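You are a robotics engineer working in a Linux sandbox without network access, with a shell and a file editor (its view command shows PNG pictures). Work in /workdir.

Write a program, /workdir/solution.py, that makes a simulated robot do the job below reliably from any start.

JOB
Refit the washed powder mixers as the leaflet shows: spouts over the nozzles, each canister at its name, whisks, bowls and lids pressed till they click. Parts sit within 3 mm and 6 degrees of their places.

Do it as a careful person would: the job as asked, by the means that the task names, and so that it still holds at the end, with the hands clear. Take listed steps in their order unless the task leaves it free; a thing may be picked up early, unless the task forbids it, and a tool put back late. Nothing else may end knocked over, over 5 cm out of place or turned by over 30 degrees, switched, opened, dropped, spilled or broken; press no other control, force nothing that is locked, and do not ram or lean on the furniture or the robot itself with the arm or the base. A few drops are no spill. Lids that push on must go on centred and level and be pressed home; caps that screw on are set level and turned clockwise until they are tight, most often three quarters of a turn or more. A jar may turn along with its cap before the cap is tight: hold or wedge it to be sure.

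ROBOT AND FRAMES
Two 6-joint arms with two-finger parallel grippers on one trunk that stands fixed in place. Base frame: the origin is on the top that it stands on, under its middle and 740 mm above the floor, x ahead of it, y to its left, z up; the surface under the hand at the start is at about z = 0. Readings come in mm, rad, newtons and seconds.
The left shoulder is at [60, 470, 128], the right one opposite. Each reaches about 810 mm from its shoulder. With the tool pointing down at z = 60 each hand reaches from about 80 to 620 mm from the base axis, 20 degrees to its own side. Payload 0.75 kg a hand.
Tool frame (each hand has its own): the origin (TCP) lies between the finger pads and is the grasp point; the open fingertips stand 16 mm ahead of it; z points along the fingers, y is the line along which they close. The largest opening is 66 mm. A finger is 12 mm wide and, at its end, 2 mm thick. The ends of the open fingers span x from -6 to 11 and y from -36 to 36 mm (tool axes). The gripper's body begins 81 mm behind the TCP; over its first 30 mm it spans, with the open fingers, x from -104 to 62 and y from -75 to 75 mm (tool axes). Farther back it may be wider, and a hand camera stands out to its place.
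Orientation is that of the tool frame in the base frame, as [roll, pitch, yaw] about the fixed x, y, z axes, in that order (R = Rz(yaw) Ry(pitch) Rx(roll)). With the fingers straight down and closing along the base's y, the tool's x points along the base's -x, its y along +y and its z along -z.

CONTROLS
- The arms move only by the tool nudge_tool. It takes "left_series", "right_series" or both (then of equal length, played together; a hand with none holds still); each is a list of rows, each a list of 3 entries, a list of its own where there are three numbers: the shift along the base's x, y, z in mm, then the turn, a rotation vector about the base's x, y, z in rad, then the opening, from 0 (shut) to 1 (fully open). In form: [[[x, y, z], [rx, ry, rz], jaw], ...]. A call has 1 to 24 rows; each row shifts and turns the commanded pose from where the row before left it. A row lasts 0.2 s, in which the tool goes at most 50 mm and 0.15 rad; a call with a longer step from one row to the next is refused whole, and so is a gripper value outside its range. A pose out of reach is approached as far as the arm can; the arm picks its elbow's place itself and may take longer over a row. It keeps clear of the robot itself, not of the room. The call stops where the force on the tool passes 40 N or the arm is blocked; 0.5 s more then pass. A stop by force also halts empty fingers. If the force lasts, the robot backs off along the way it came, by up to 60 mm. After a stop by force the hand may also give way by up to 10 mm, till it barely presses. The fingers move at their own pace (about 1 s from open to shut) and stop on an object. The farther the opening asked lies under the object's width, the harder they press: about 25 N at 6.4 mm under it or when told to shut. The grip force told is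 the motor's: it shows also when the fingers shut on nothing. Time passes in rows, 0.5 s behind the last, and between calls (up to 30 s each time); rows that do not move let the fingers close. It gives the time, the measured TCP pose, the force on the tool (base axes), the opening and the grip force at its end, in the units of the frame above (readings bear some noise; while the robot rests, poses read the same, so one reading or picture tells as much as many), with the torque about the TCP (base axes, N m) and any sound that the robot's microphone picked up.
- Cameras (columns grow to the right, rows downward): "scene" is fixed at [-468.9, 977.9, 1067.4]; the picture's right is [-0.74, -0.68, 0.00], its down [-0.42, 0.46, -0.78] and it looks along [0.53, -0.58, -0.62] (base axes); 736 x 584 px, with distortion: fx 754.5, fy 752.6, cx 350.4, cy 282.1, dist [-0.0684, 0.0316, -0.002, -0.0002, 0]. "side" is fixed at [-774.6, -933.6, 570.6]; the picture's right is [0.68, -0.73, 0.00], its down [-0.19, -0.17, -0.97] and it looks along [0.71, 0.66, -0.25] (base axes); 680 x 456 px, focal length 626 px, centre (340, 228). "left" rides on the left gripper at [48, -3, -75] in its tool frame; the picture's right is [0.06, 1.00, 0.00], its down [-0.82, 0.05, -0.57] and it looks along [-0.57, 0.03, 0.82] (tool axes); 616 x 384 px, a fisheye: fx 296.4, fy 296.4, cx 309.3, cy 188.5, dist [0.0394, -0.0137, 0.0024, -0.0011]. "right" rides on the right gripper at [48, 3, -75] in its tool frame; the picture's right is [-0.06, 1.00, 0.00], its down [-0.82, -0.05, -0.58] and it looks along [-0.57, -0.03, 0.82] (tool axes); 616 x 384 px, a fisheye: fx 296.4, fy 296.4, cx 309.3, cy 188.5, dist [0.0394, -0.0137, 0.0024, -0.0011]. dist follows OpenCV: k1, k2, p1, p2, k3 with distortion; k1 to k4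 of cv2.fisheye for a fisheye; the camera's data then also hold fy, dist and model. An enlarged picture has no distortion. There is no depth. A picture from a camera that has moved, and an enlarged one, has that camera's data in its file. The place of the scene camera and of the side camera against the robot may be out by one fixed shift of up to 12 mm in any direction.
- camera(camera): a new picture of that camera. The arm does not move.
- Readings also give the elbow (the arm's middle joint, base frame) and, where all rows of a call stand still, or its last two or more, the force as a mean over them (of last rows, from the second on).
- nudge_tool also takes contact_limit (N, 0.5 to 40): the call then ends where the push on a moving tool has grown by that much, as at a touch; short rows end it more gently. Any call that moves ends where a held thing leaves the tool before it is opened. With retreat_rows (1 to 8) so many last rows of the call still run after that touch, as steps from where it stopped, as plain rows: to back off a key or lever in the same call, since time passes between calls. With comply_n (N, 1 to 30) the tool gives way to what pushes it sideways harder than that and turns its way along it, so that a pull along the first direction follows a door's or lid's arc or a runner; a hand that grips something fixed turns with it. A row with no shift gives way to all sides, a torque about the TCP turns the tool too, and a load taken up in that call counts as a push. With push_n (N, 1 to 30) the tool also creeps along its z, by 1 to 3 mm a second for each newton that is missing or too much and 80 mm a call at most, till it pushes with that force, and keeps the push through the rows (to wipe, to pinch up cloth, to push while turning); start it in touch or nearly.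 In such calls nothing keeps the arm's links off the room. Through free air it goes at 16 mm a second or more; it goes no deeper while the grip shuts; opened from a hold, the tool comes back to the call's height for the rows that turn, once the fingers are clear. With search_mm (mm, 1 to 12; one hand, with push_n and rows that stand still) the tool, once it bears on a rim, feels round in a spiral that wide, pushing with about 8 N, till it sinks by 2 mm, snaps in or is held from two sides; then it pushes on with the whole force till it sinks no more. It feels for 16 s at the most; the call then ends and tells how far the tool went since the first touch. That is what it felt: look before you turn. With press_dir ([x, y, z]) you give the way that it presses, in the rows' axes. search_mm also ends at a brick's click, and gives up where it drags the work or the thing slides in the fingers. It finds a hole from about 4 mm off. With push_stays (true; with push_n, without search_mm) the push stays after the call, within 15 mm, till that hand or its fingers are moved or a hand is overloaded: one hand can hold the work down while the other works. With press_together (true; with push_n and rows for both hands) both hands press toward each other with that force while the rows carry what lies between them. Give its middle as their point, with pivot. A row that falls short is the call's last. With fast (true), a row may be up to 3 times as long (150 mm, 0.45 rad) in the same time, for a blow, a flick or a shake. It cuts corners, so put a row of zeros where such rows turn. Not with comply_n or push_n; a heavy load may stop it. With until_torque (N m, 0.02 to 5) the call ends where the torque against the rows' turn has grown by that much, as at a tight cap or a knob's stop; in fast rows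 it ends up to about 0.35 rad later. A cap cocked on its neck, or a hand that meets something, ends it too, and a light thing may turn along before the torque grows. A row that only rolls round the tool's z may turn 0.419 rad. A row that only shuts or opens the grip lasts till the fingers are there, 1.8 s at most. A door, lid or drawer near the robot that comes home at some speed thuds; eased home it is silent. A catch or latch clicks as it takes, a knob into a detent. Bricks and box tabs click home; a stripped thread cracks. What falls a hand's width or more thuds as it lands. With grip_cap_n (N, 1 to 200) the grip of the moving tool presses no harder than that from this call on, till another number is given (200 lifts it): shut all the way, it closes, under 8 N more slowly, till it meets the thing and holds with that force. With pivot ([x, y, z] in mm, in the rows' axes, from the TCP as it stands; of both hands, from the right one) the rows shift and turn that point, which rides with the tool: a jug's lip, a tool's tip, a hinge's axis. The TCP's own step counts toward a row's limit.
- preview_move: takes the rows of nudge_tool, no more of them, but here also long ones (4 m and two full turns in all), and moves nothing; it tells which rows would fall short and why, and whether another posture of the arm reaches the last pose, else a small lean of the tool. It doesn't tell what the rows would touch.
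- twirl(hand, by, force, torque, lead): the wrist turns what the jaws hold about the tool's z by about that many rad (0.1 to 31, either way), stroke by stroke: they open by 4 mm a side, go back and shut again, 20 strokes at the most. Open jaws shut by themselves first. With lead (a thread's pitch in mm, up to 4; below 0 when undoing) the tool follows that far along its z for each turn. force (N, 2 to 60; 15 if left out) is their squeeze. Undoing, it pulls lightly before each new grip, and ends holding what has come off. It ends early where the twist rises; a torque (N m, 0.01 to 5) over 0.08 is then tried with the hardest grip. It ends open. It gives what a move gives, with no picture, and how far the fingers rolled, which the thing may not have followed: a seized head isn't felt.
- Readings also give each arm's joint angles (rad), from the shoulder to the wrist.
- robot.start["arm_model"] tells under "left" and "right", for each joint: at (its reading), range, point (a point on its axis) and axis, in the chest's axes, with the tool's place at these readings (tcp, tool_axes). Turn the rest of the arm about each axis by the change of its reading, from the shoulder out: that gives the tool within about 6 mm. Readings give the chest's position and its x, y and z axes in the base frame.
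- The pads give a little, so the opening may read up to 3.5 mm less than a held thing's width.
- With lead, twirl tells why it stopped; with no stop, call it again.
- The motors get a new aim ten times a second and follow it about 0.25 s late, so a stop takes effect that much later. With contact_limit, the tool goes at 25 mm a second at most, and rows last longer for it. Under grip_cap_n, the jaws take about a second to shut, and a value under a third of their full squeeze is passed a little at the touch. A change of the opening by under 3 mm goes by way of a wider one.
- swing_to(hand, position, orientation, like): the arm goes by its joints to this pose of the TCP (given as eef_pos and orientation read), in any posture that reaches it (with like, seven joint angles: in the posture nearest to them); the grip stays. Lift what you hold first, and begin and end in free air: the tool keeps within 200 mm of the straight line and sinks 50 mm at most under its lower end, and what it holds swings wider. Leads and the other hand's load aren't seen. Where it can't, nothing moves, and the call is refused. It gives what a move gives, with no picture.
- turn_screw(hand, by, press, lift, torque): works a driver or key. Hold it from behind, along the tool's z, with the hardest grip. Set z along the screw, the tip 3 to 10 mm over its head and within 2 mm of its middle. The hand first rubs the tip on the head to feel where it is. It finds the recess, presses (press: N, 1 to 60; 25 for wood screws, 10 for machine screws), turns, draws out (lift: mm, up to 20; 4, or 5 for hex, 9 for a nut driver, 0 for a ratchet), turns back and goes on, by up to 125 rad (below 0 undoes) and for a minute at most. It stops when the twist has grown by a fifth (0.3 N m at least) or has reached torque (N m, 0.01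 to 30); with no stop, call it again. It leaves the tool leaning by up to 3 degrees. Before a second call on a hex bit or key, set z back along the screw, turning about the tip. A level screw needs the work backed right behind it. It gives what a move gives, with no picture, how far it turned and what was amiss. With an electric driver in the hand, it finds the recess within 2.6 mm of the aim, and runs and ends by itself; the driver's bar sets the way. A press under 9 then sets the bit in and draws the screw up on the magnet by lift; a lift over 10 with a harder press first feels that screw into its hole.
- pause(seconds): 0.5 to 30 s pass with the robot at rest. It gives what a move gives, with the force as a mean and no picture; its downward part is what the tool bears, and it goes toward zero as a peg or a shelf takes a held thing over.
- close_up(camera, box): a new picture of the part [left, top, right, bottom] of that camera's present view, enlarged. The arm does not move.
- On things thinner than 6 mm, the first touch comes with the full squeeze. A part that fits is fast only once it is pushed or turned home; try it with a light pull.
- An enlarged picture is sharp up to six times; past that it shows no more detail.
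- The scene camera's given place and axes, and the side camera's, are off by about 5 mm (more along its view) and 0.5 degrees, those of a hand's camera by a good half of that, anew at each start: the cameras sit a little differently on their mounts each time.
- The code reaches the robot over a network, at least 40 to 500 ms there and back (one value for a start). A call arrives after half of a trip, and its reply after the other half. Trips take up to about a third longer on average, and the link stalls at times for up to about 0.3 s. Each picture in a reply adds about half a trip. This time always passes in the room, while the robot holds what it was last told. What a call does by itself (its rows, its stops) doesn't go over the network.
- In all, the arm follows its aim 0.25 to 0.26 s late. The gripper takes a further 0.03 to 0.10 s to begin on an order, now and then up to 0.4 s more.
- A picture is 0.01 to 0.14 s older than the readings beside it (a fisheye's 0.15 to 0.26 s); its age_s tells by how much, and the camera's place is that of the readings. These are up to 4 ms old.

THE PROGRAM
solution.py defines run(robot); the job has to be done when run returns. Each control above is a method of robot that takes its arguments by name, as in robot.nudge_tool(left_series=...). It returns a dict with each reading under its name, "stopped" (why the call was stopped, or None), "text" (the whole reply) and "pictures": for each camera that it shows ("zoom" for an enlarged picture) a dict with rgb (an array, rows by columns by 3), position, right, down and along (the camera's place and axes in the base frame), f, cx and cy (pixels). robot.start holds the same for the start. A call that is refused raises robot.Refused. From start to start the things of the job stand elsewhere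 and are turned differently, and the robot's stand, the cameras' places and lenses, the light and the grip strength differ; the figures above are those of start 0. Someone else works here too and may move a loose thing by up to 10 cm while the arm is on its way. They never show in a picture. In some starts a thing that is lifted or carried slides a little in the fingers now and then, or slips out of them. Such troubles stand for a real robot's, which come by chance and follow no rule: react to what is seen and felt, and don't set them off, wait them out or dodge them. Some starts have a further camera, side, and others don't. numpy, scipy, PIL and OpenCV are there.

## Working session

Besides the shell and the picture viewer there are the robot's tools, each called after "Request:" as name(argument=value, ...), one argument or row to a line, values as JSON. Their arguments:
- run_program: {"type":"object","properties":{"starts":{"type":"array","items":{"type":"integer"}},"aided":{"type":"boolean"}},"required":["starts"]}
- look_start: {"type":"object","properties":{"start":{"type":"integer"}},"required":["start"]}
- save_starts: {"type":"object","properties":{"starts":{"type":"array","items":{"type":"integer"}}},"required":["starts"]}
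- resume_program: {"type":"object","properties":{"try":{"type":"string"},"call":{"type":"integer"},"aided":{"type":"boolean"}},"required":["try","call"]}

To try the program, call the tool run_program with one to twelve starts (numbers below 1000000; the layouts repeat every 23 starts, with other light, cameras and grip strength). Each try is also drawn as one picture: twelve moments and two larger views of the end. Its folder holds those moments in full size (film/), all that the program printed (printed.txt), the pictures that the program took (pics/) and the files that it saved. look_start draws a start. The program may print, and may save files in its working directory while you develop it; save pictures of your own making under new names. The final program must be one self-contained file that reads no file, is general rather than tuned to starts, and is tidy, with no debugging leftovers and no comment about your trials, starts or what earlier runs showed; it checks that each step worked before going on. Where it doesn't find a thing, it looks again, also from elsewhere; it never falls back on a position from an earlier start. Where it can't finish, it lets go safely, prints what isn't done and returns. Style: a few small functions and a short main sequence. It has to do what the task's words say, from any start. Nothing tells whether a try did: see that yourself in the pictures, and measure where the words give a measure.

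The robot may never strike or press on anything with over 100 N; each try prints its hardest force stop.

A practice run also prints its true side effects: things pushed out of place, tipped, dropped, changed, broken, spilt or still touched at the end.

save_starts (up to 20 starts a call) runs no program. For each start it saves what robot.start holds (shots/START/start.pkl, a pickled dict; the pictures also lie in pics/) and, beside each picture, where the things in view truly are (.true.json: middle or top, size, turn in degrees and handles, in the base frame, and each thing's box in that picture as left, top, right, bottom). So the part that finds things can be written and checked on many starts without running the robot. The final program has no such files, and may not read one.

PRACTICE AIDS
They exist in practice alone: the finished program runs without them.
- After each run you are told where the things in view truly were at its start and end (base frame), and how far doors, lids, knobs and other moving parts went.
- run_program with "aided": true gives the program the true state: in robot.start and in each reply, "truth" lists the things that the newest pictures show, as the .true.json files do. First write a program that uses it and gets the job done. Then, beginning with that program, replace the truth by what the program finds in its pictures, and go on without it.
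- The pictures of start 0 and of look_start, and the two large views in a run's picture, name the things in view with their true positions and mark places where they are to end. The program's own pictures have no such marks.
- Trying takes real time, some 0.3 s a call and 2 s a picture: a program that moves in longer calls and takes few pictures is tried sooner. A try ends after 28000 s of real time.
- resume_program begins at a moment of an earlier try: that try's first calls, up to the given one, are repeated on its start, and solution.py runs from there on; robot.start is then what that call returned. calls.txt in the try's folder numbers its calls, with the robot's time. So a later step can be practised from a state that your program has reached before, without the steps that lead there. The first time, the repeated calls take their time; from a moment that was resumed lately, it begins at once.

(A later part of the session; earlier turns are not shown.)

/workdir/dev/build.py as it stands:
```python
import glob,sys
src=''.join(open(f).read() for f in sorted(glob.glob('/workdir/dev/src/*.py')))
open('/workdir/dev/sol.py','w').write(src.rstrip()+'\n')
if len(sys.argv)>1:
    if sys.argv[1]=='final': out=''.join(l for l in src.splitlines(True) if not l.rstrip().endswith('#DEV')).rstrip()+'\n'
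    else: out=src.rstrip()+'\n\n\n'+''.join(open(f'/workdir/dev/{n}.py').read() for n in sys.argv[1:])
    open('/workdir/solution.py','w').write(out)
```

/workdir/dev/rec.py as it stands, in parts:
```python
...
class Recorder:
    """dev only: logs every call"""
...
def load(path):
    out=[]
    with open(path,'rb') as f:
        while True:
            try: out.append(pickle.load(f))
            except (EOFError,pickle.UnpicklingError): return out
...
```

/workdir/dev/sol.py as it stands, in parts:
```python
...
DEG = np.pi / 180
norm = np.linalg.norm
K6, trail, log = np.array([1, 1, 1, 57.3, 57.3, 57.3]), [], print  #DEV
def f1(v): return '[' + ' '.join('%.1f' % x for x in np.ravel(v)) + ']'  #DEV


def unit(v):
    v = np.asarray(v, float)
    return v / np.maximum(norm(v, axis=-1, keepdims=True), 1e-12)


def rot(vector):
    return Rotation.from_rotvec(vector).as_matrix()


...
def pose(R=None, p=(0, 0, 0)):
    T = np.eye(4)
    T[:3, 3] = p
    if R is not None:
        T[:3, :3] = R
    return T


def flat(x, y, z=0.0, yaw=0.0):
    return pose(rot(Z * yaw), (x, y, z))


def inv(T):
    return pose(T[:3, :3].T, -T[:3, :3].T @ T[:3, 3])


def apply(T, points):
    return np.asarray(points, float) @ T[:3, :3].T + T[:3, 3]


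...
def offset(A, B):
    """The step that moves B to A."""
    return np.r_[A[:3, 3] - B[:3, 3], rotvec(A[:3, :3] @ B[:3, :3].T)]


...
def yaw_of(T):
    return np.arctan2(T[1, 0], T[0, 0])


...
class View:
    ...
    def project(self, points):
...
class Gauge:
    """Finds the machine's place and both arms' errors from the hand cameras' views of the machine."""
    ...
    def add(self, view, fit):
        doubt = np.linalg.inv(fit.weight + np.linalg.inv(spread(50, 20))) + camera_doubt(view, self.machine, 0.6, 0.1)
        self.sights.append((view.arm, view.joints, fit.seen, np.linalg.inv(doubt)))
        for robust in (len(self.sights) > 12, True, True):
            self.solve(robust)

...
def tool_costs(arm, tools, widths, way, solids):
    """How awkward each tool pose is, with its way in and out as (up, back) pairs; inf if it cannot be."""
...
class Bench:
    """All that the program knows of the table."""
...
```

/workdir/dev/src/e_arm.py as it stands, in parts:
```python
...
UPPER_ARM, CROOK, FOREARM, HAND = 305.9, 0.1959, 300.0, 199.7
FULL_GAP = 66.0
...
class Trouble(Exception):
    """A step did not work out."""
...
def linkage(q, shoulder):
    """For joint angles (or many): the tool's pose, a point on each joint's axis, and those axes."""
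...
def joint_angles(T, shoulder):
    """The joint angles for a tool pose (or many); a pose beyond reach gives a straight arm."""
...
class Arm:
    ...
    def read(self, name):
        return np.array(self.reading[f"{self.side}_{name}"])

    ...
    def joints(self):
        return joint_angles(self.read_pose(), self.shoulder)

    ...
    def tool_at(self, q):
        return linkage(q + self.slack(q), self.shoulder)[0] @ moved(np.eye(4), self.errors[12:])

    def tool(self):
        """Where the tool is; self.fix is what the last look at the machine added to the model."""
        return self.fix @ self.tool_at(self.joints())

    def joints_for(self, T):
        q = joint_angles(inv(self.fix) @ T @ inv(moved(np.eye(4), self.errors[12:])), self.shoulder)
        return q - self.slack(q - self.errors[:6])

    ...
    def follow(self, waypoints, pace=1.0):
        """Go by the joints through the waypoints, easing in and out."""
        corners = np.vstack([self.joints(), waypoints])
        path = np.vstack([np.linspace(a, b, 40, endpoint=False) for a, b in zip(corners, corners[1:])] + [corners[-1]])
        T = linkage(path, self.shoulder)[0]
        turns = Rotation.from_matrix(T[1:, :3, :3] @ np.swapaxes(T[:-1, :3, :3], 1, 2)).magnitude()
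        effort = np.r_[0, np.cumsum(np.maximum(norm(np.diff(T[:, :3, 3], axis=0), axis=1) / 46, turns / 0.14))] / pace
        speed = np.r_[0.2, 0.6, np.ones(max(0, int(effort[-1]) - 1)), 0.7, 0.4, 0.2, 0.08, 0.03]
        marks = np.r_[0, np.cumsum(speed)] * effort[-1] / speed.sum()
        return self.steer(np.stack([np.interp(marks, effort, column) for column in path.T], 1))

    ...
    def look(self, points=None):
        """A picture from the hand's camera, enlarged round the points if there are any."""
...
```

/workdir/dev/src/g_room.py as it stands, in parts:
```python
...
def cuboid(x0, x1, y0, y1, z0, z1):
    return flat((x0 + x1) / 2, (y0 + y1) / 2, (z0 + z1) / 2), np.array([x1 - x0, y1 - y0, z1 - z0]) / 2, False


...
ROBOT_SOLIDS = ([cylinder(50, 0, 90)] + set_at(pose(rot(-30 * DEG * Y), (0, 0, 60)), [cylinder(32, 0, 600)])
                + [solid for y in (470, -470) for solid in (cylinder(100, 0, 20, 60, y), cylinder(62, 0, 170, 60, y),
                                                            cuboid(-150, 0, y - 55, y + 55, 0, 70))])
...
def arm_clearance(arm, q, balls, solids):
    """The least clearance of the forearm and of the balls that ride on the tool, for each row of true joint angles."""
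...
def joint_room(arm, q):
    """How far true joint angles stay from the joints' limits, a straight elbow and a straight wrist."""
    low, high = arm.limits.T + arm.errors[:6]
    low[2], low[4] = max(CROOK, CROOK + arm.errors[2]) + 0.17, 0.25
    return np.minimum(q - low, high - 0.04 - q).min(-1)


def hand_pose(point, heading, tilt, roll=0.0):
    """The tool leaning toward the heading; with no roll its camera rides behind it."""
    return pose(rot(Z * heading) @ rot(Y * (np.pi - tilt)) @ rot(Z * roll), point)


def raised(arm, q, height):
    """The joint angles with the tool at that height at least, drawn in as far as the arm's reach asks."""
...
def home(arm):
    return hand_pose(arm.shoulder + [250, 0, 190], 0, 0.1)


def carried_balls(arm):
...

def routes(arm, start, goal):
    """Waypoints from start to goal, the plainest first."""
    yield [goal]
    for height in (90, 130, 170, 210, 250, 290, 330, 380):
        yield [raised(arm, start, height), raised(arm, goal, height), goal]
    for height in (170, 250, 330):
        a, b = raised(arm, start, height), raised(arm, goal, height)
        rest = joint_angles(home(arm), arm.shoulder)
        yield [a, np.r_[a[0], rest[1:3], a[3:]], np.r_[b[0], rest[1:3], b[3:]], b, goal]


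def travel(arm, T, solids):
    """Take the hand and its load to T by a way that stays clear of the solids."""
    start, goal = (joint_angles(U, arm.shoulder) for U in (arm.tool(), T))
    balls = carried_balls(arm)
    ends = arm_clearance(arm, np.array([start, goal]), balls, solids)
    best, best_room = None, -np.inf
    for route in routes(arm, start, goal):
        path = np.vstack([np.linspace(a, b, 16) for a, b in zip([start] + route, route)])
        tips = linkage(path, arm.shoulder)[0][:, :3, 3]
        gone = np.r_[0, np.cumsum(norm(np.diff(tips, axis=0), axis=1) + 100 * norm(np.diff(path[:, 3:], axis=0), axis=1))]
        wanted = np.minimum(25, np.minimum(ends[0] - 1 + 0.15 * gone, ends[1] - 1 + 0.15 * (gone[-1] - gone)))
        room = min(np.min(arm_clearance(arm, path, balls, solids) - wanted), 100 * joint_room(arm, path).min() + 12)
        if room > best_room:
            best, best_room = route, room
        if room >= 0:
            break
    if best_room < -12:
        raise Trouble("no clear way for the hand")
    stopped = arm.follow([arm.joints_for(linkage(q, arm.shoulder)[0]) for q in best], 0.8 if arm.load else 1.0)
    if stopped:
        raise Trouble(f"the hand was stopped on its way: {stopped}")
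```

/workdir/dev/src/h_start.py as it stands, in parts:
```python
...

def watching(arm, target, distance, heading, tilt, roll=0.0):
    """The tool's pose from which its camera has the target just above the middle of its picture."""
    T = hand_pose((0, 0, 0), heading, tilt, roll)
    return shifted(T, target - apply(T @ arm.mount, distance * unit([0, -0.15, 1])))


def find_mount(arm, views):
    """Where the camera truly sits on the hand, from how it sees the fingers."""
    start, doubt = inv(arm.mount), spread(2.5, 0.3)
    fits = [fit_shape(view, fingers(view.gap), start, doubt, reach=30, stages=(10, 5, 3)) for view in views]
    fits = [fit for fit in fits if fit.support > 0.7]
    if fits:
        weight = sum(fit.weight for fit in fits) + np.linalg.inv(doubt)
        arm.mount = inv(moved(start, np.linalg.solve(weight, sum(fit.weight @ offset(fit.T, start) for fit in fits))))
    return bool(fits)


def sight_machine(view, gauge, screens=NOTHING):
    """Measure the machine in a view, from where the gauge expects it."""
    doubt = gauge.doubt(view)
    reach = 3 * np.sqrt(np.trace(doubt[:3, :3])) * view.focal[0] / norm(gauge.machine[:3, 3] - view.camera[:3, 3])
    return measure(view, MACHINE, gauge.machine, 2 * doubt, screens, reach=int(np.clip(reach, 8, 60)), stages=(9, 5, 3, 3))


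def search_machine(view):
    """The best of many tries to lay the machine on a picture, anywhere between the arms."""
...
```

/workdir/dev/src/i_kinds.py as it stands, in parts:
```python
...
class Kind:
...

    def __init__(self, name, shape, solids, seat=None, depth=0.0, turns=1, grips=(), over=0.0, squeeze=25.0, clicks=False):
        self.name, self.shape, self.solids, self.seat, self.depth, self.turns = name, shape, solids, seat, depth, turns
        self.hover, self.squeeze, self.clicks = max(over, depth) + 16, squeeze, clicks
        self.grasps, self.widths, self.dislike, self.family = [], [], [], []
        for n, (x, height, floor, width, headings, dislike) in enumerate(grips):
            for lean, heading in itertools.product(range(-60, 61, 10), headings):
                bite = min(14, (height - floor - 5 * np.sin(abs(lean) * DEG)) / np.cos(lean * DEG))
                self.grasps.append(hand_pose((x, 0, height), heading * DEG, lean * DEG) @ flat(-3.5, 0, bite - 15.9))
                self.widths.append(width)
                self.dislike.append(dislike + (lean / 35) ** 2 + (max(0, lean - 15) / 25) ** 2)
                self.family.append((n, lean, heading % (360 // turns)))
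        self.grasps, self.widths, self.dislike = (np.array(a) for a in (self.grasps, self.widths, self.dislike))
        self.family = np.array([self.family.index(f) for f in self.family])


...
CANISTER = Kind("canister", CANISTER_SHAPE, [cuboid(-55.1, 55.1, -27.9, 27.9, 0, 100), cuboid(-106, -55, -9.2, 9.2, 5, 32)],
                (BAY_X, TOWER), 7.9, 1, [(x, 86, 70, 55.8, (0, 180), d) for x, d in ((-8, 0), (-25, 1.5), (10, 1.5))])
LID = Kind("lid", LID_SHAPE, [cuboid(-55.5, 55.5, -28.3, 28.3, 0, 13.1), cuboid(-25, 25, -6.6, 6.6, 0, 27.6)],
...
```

```bash
cd /workdir; tail -18 runs/018*/log.txt | cut -c1-150 | grep -v '\^\^' | tail -14; grep ' see ' runs/018*/log.txt | awk '{print $2,$3,$4,$5,$6,$7,$8,$9,$10,$11,$12,$13,$14,$15}' | tail -42; ls runs/018*/ | tr '\n' ' '
```

```text
  gap 54.9 24.9 [0.3 -0.2 0.5 -0.1 0.0 0.5]
  lifted 54.9 None [-2.4 0.7 33.8 0.0 0.1 0.5]
  turn cost 0.2
py", line 1139, in run
    fit_part(bench,min([t for t in bench.things if t.kind is kind and t.lane is None],key=lambda t:-t.T[1,3]*(1 if kind is not CANISTER else -1)),y)
  File "solution.py", line 1116, in fit_part
    bench.clear_for(arm); th.width=k.widths[g]; pick(bench,arm,th,g); put_on(bench,arm,lane)
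  File "solution.py", line 1035, in put_on
    travel(arm, backed(seat @ inv(part.in_hand), kind.hover + 3, 0), bench.solids())
  File "solution.py", line 773, in travel
    raise Trouble("no clear way for the hand")
<run_path>.Trouble: no clear way for the hand

real 1234.1063270568848 332
seal call 33 sup 0.92 402 [2.6 -1.3 1.2 -0.0 0.0 0.0]  
seal call 35 sup 0.93 399 [0.3 -0.2 -0.2 -0.0 0.0 0.2]  
seal call 55 sup 0.36 371 [1.9 0.7 2.4 -0.0 -0.0 -1.2]  
seal call 57 sup 0.94 402 [3.4 -1.0 0.5 0.0 0.1 -0.3]  
seal call 60 sup 0.91 401 [-0.2 -0.2 -0.0 -0.0 -0.0 0.0]  
seal call 80 sup 0.86 350 [-0.6 0.2 0.8 -0.1 0.3 1.4]  
whisk call 82 sup 0.79 137 [2.7 -1.6 1.4 -0.4 -0.3 0.4]  
whisk call 88 sup 0.00 138 [-0.0 0.0 -0.0 -0.0 -0.0 0.0]  
whisk call 113 sup 0.42 118 [-0.8 1.0 -0.3 -0.2 0.4 -0.5]  
whisk call 115 sup 0.77 137 [2.3 -1.4 1.2 -0.1 -0.4 -1.1]  
whisk call 117 sup 0.82 138 [-0.0 0.0 -0.2 -0.1 -0.1 -0.1]  
whisk call 131 sup 0.84 137 [0.0 0.2 1.7 0.5 0.8 -0.0]  
nozzle call 133 sup 0.68 154 [2.5 -1.5 0.8 -0.1 -0.4 -0.2]  
nozzle call 135 sup 0.73 156 [-0.2 -0.1 0.3 -0.4 -0.0 -0.3]  
nozzle call 153 sup 0.74 138 [-0.1 0.0 -0.5 -0.2 -0.1 -0.0]  
nozzle call 157 sup 0.70 155 [4.1 -1.3 0.7 -0.3 0.1 0.1]  
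nozzle call 159 sup 0.68 156 [0.4 0.3 0.8 -0.4 0.3 -0.6]  
nozzle call 179 sup 0.71 125 [-0.5 -0.4 -0.6 0.1 -0.0 -0.4]  
bowl call 182 sup 0.75 318 [4.8 0.4 -0.0 0.5 -0.9 -0.1]  
bowl call 185 sup 0.68 297 [0.7 0.0 0.3 0.1 0.1 -1.4]  
bowl call 201 sup 0.73 341 [-2.2 -2.1 -1.6 -0.4 0.1 1.1]  
bowl call 204 sup 0.69 326 [0.4 -0.6 -0.6 -0.3 -0.1 -0.0]  
bowl call 222 sup 0.73 276 [-0.2 -0.0 -1.3 -0.0 0.4 -0.2]  
bowl call 225 sup 0.78 344 [5.8 0.9 0.6 0.3 -0.8 0.1]  
bowl call 227 sup 0.75 332 [0.9 -0.3 -0.6 -0.2 -0.3 0.2]  
bowl call 242 sup 0.71 280 [-0.6 0.0 -1.0 0.0 0.5 0.0]  
steam trap call 245 sup 0.83 294 [2.6 -1.4 1.6 0.3 -0.1 0.3] 
steam trap call 248 sup 0.79 308 [-0.2 -0.4 0.1 0.3 -0.1 0.5] 
steam trap call 262 sup 0.73 300 [-0.7 0.7 0.7 -0.1 0.2 0.5] 
steam trap call 264 sup 0.75 314 [2.9 -0.9 1.1 1.0 -0.1 -0.5] 
steam trap call 266 sup 0.77 315 [-0.3 0.1 0.3 0.8 0.4 -1.3] 
steam trap call 286 sup 0.68 313 [-1.0 1.3 1.0 0.5 1.0 0.1] 
canister call 289 sup 0.76 905 [4.9 0.3 0.0 0.3 0.2 -0.0]  
canister call 291 sup 0.73 851 [0.5 0.1 0.8 -0.0 -0.1 -0.1]  
canister call 304 sup 0.61 1127 [-1.5 -0.8 -0.2 -0.2 0.0 0.1]  
canister call 306 sup 0.60 975 [0.0 0.5 0.4 0.1 -0.0 0.0]  
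canister call 325 sup 0.76 771 [0.2 0.3 -1.3 -0.3 -0.0 0.7]  
canister call 327 sup 0.63 1179 [4.2 -0.1 -1.2 0.1 -0.0 -0.3]  
canister call 329 sup 0.65 1048 [-0.0 -0.0 1.0 0.1 -0.0 -0.0]  
calls.pkl calls.txt ck_113.pkl ck_131.pkl ck_153.pkl ck_179.pkl ck_222.pkl ck_242.pkl ck_262.pkl ck_286.pkl ck_31.pkl ck_325.pkl ck_55.pkl ck_80.pkl film film.png log.txt pics printed.txt solution.py 
```

View /workdir/runs/018_start0/film.png

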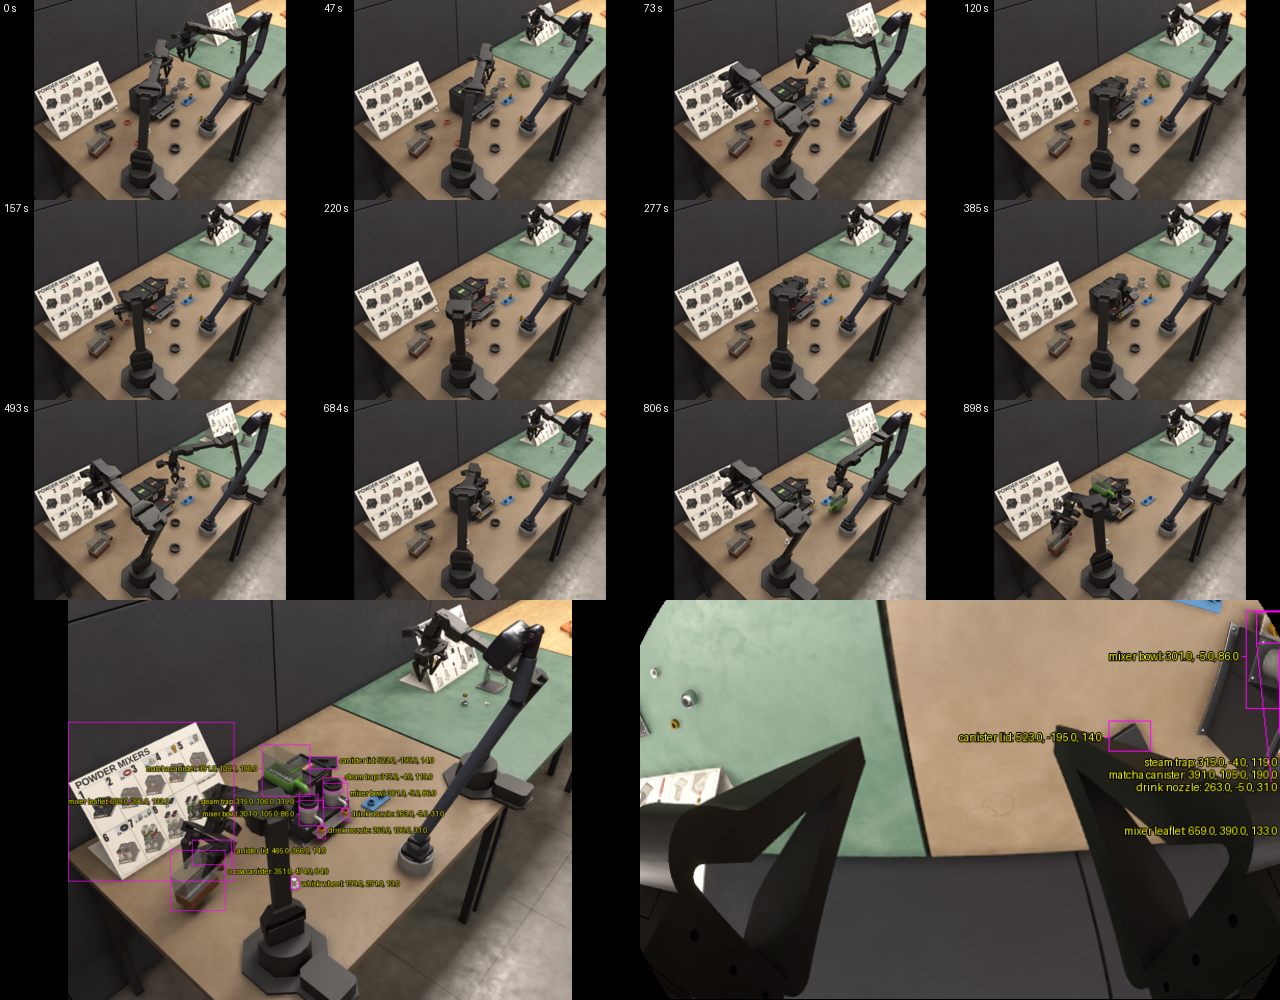

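```bash
cd /workdir
python3 - <<'EOF'
p='dev/src/g_room.py'; s=open(p).read()
a=s.index('def routes(')
s=s[:a]+'''def routes(arm, start, goal):
    """Waypoints from start to goal, the plainest first."""
    yield [goal]
    for height in (90, 130, 170, 210, 250, 290, 330, 380):
        yield [raised(arm, start, height), raised(arm, goal, height), goal]
    chance = np.random.default_rng(0)
    for _ in range(150):
        a, b = (raised(arm, q, chance.uniform(100, 380)) for q in (start, goal))
        middle = a + (b - a) * chance.uniform(0.1, 0.9, 6) + chance.normal(0, 0.25, 6) + [0, -0.3, 0.2, 0, 0, 0]
        yield [a, middle, b, goal]


def levelled(arm, path):
    """The path with the wrist turned so that the load stays upright on the way."""
    T = linkage(path, arm.shoulder)[0]
    up = T[:, :3, :3] @ arm.load.in_hand[:3, 2]
    wanted = unit(np.linspace(up[0], up[-1], len(up)))
    wrist = T[:, :3, 3] - HAND * T[:, :3, 2]
    T[:, :3, :3] = rot(2 * np.cross(up, unit(up + wanted))) @ T[:, :3, :3]
    T[:, :3, 3] = wrist + HAND * T[:, :3, 2]
    return joint_angles(T, arm.shoulder)


def clear_path(arm, start, goal, solids):
    """True joint angles from start to goal that keep the hand and its load off the solids, or None."""
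    balls = carried_balls(arm)
    ends = arm_clearance(arm, np.array([start, goal]), balls, solids)
    best, best_room = None, -10
    for route in routes(arm, start, goal):
        path = np.vstack([np.linspace(a, b, 14, endpoint=False) for a, b in zip([start] + route, route)] + [goal])
        if arm.load and arm.load.kind.spills:
            path = levelled(arm, path)
        room = 100 * (joint_room(arm, path).min() - min(0, joint_room(arm, path[[0, -1]]).min())) + 5
        if room > best_room and np.abs(np.diff(path, axis=0)).max() < 0.6:
            tips = linkage(path, arm.shoulder)[0][:, :3, 3]
            gone = np.r_[0, np.cumsum(norm(np.diff(tips, axis=0), axis=1) + 100 * norm(np.diff(path[:, 3:], axis=0), axis=1))]
            wanted = np.minimum(25, np.minimum(ends[0] - 1 + 0.15 * gone, ends[1] - 1 + 0.15 * (gone[-1] - gone)))
            room = min(room, np.min(arm_clearance(arm, path, balls, solids) - wanted))
            if room > best_room:
                best, best_room = path, room
            if room >= 0:
                break
    log('  path room %.0f' % best_room) if best_room < 0 else None  #DEV
    return best


def travel(arm, T, solids):
    """Take the hand and its load to T."""
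    path = clear_path(arm, joint_angles(arm.tool(), arm.shoulder), joint_angles(T, arm.shoulder), solids)
    if path is None:
        raise Trouble("no clear way for the hand")
    stopped = arm.follow([arm.joints_for(U) for U in linkage(path[1:], arm.shoulder)[0]], 0.8 if arm.load else 1.0)
    if stopped:
        raise Trouble(f"the hand was stopped on its way: {stopped}")


'''
open(p,'w').write(s)
p='dev/src/e_arm.py'; s=open(p).read()
s=s.replace('''        corners = np.vstack([self.joints(), waypoints])
        path = np.vstack([np.linspace(a, b, 40, endpoint=False) for a, b in zip(corners, corners[1:])] + [corners[-1]])
''','''        path = np.vstack([self.joints(), waypoints])
''').replace('Go by the joints through the waypoints, easing in and out.','Go by the joints through closely set waypoints, easing in and out.').replace('/ 46, turns / 0.14','/ 44, turns / 0.135')
open(p,'w').write(s)
p='dev/src/i_kinds.py'; s=open(p).read()
s=s.replace("squeeze=25.0, clicks=False):","squeeze=25.0, clicks=False,\n                 spills=False):").replace("self.hover, self.squeeze, self.clicks = max(over, depth) + 16, squeeze, clicks","self.hover, self.squeeze, self.clicks, self.spills = max(over, depth) + 16, squeeze, clicks, spills")
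s=s.replace("(-25, 1.5), (10, 1.5))])","(-25, 1.5), (10, 1.5))], spills=True)")
open(p,'w').write(s)
p='dev/src/h_start.py'; s=open(p).read()
a=s.index('def watching('); b=s.index('def find_mount')
s=s[:a]+s[b:]
open(p,'w').write(s)
EOF
cat > dev/src/l_survey.py <<'EOF'
# ---------------------------------------------------------- looking around

# Where the left hand's camera looks, which way and from how far; the right one does the mirror image.
SURVEY = [((340, 0, 80), (0.45, -0.45, -0.77), 400), ((330, 0, 80), (0.1, -0.6, -0.8), 310), ((330, 0, 80), (0.6, -0.1, -0.8), 310),
          ((150, 90, 0), -Z, 370), ((170, 300, 0), -Z, 370), ((400, 400, 0), -Z, 420), ((510, 130, 0), -Z, 420)]


def viewpoint(arm, target, direction, distance, solids):
    """A tool pose from which the camera sees the target, as nearly along that direction as the arm allows."""
    aim = inv(arm.mount @ pose(rot(0.2 * X), (0, 0, 0)) @ flat(0, 0, distance))
    ways = [hand_pose(target, heading * DEG, slant * DEG, (heading + spin) * DEG) @ aim
            for slant in (0, 15, 30, 45) for heading in range(0, 360, 30 if slant else 360) for spin in range(0, 360, 30)]
    ways = np.array(ways)
    astray = np.arccos(np.clip(unit(target - apply_all(ways, arm.mount[:3, 3])) @ unit(direction), -1, 1))
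    costs = tool_costs(arm, ways, np.full(len(ways), FULL_GAP), [(0, 0), (-25, 0)], solids) + (astray / 0.25) ** 2
    if np.isinf(costs.min()):
        raise Trouble("no place to look from")
    return ways[costs.argmin()]


def apply_all(poses, point):
    return poses[:, :3, :3] @ point + poses[:, :3, 3]


def calibrate_on(bench, view):
    if bench.gauge is None:
        fit = search_machine(view)
        if fit.support > 0.5:
            bench.gauge = Gauge(bench.arms, flat(*fit.T[:2, 3], 0, yaw_of(fit.T)))
    else:
        fit = sight_machine(view, bench.gauge)
    if fit.support > 0.5 and fit.count > 150:
        e = offset(fit.T, bench.gauge.machine)  #DEV
        bench.gauge.add(view, fit)
        log(view.arm.side, view.arm.robot.n, 'sup %.2f n %d' % (fit.support, fit.count), f1(e * K6), 'M', f1(bench.gauge.machine[:3, 3]), 'cam', f1(view.camera[:3, 3]), f1(view.camera[:3, 2]))  #DEV
    else: log(view.arm.side, view.arm.robot.n, 'NO FIT sup %.2f n %d' % (fit.support, fit.count))  #DEV


def survey(bench):
    """Look the table over with both hands, and learn on the way where the machine stands and how the arms err."""
    unseen = ROBOT_SOLIDS + [cuboid(0, 800, -650, 650, 0, 110), cuboid(170, 560, -200, 200, 0, 150), cuboid(560, 800, -650, 650, 0, 270)]
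    views = []
    for arm in bench.arms:
        travel(arm, home(arm), unseen)
    for arm, mirror in zip(bench.arms, ([1, 1, 1], [1, -1, 1])):
        mounted = False
        for target, direction, distance in SURVEY:
            travel(arm, viewpoint(arm, np.multiply(target, mirror), np.multiply(direction, mirror), distance, unseen), unseen)
            tips = apply(arm.tool(), list(itertools.product((-10, 10), (-45, 45), (-10, 20))))
            mounted = mounted or find_mount(arm, [arm.look(tips)])
            views.append(arm.look())
            calibrate_on(bench, views[-1])
        travel(arm, home(arm), unseen)
    if bench.gauge is None:
        raise Trouble("the machine was not found")
    for view in views:
        view.camera = view.arm.tool_at(view.joints) @ view.arm.mount
    return views


EOF
cat > dev/x_survey.py <<'EOF'
import sys,time,traceback; sys.path.insert(0,'/workdir/dev')
from rec import Recorder
def run(robot):
    sys.stdout=open('log.txt','w',buffering=1); t=time.time(); robot=Recorder(robot); bench=Bench(robot)
    try: survey(bench)
    except Exception: print(traceback.format_exc()[-900:])
    print('real',time.time()-t,robot.n)
EOF
python3 dev/build.py x_survey; cat > dev/t5.py <<'EOF'
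from tools import *; from rec import load
import time
class R: start=pickle.load(open('shots/0/start.pkl','rb'))
b=Bench(R); unseen = ROBOT_SOLIDS + [cuboid(0, 800, -650, 650, 0, 110), cuboid(170, 560, -200, 200, 0, 150), cuboid(560, 800, -650, 650, 0, 270)]
for arm,m in zip(b.arms,([1,1,1],[1,-1,1])):
    q=joint_angles(home(arm),arm.shoulder)
    for t,d,r in SURVEY:
        t0=time.time(); T=viewpoint(arm,np.multiply(t,m),np.multiply(d,m),r,unseen); c=T@arm.mount; g=joint_angles(T,arm.shoulder); p=clear_path(arm,q,g,unseen); q=g
        print(f1(c[:3,3]),f1(c[:3,2]),'tcp',f1(T[:3,3]),'q',f1(g),None if p is None else len(p),arm.lens.project(apply(inv(c),np.multiply(t,m))).round(),'%.2f'%(time.time()-t0))
EOF
python3 dev/t5.py
```

```text
[198.6 244.9 362.8] [0.4 -0.7 -0.6] tcp [234.2 183.2 310.9] q [-1.0 -0.3 1.6 -0.0 1.4 0.1] 15 [309. 129.] 0.03
[330.0 155.0 348.5] [-0.0 -0.7 -0.7] tcp [330.0 99.6 279.8] q [-0.9 0.3 1.0 -0.1 1.8 0.7] 15 [309. 129.] 0.05
[175.0 0.0 348.5] [0.6 0.1 -0.8] tcp [228.8 6.8 278.9] q [-1.3 0.3 1.0 0.1 1.6 -1.7] 15 [309. 129.] 0.05
[150.0 90.0 370.0] [0.2 0.1 -1.0] tcp [161.8 96.8 282.9] q [-1.1 0.1 1.4 -0.4 1.7 -1.6] 15 [309. 129.] 0.07
[170.0 300.0 370.0] [-0.2 -0.1 -1.0] tcp [158.2 293.2 282.9] q [-1.4 -0.5 1.9 0.4 1.9 1.3] 15 [309. 129.] 0.08
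[400.0 400.0 420.0] [0.0 0.2 -1.0] tcp [400.0 413.7 332.9] q [0.1 -0.0 1.3 -0.4 1.9 -1.6] 15 [309. 129.] 0.07
[415.9 184.4 405.7] [0.3 0.0 -0.9] tcp [442.2 184.9 321.5] q [-0.5 0.3 0.9 -0.4 1.7 -1.5] 15 [309. 129.] 0.04
[198.6 -244.9 362.8] [0.4 0.7 -0.6] tcp [234.3 -182.3 310.2] q [1.0 -0.3 1.6 0.0 1.4 -0.1] 15 [309. 129.] 0.03
[330.0 -155.0 348.5] [0.0 0.7 -0.7] tcp [329.6 -98.9 279.0] q [0.9 0.3 1.0 0.1 1.8 -0.7] 15 [309. 129.] 0.05
[175.0 -0.0 348.5] [0.6 -0.1 -0.8] tcp [229.6 -6.5 278.2] q [1.3 0.3 1.0 -0.1 1.6 1.7] 15 [309. 129.] 0.05
[150.0 -90.0 370.0] [0.2 -0.1 -1.0] tcp [162.2 -96.5 281.8] q [1.1 0.1 1.4 0.4 1.7 1.6] 15 [309. 129.] 0.07
[170.0 -300.0 370.0] [0.2 -0.1 -1.0] tcp [182.2 -306.5 281.8] q [0.6 -0.4 1.9 0.4 1.9 1.1] 15 [309. 129.] 0.08
[400.0 -400.0 420.0] [0.0 -0.2 -1.0] tcp [400.4 -413.8 331.8] q [-0.1 -0.0 1.3 0.4 1.9 1.6] 15 [309. 129.] 0.07
[415.9 -184.4 405.7] [0.3 -0.0 -0.9] tcp [442.9 -184.7 320.6] q [0.5 0.3 0.9 0.4 1.7 1.5] 15 [309. 129.] 0.04
```

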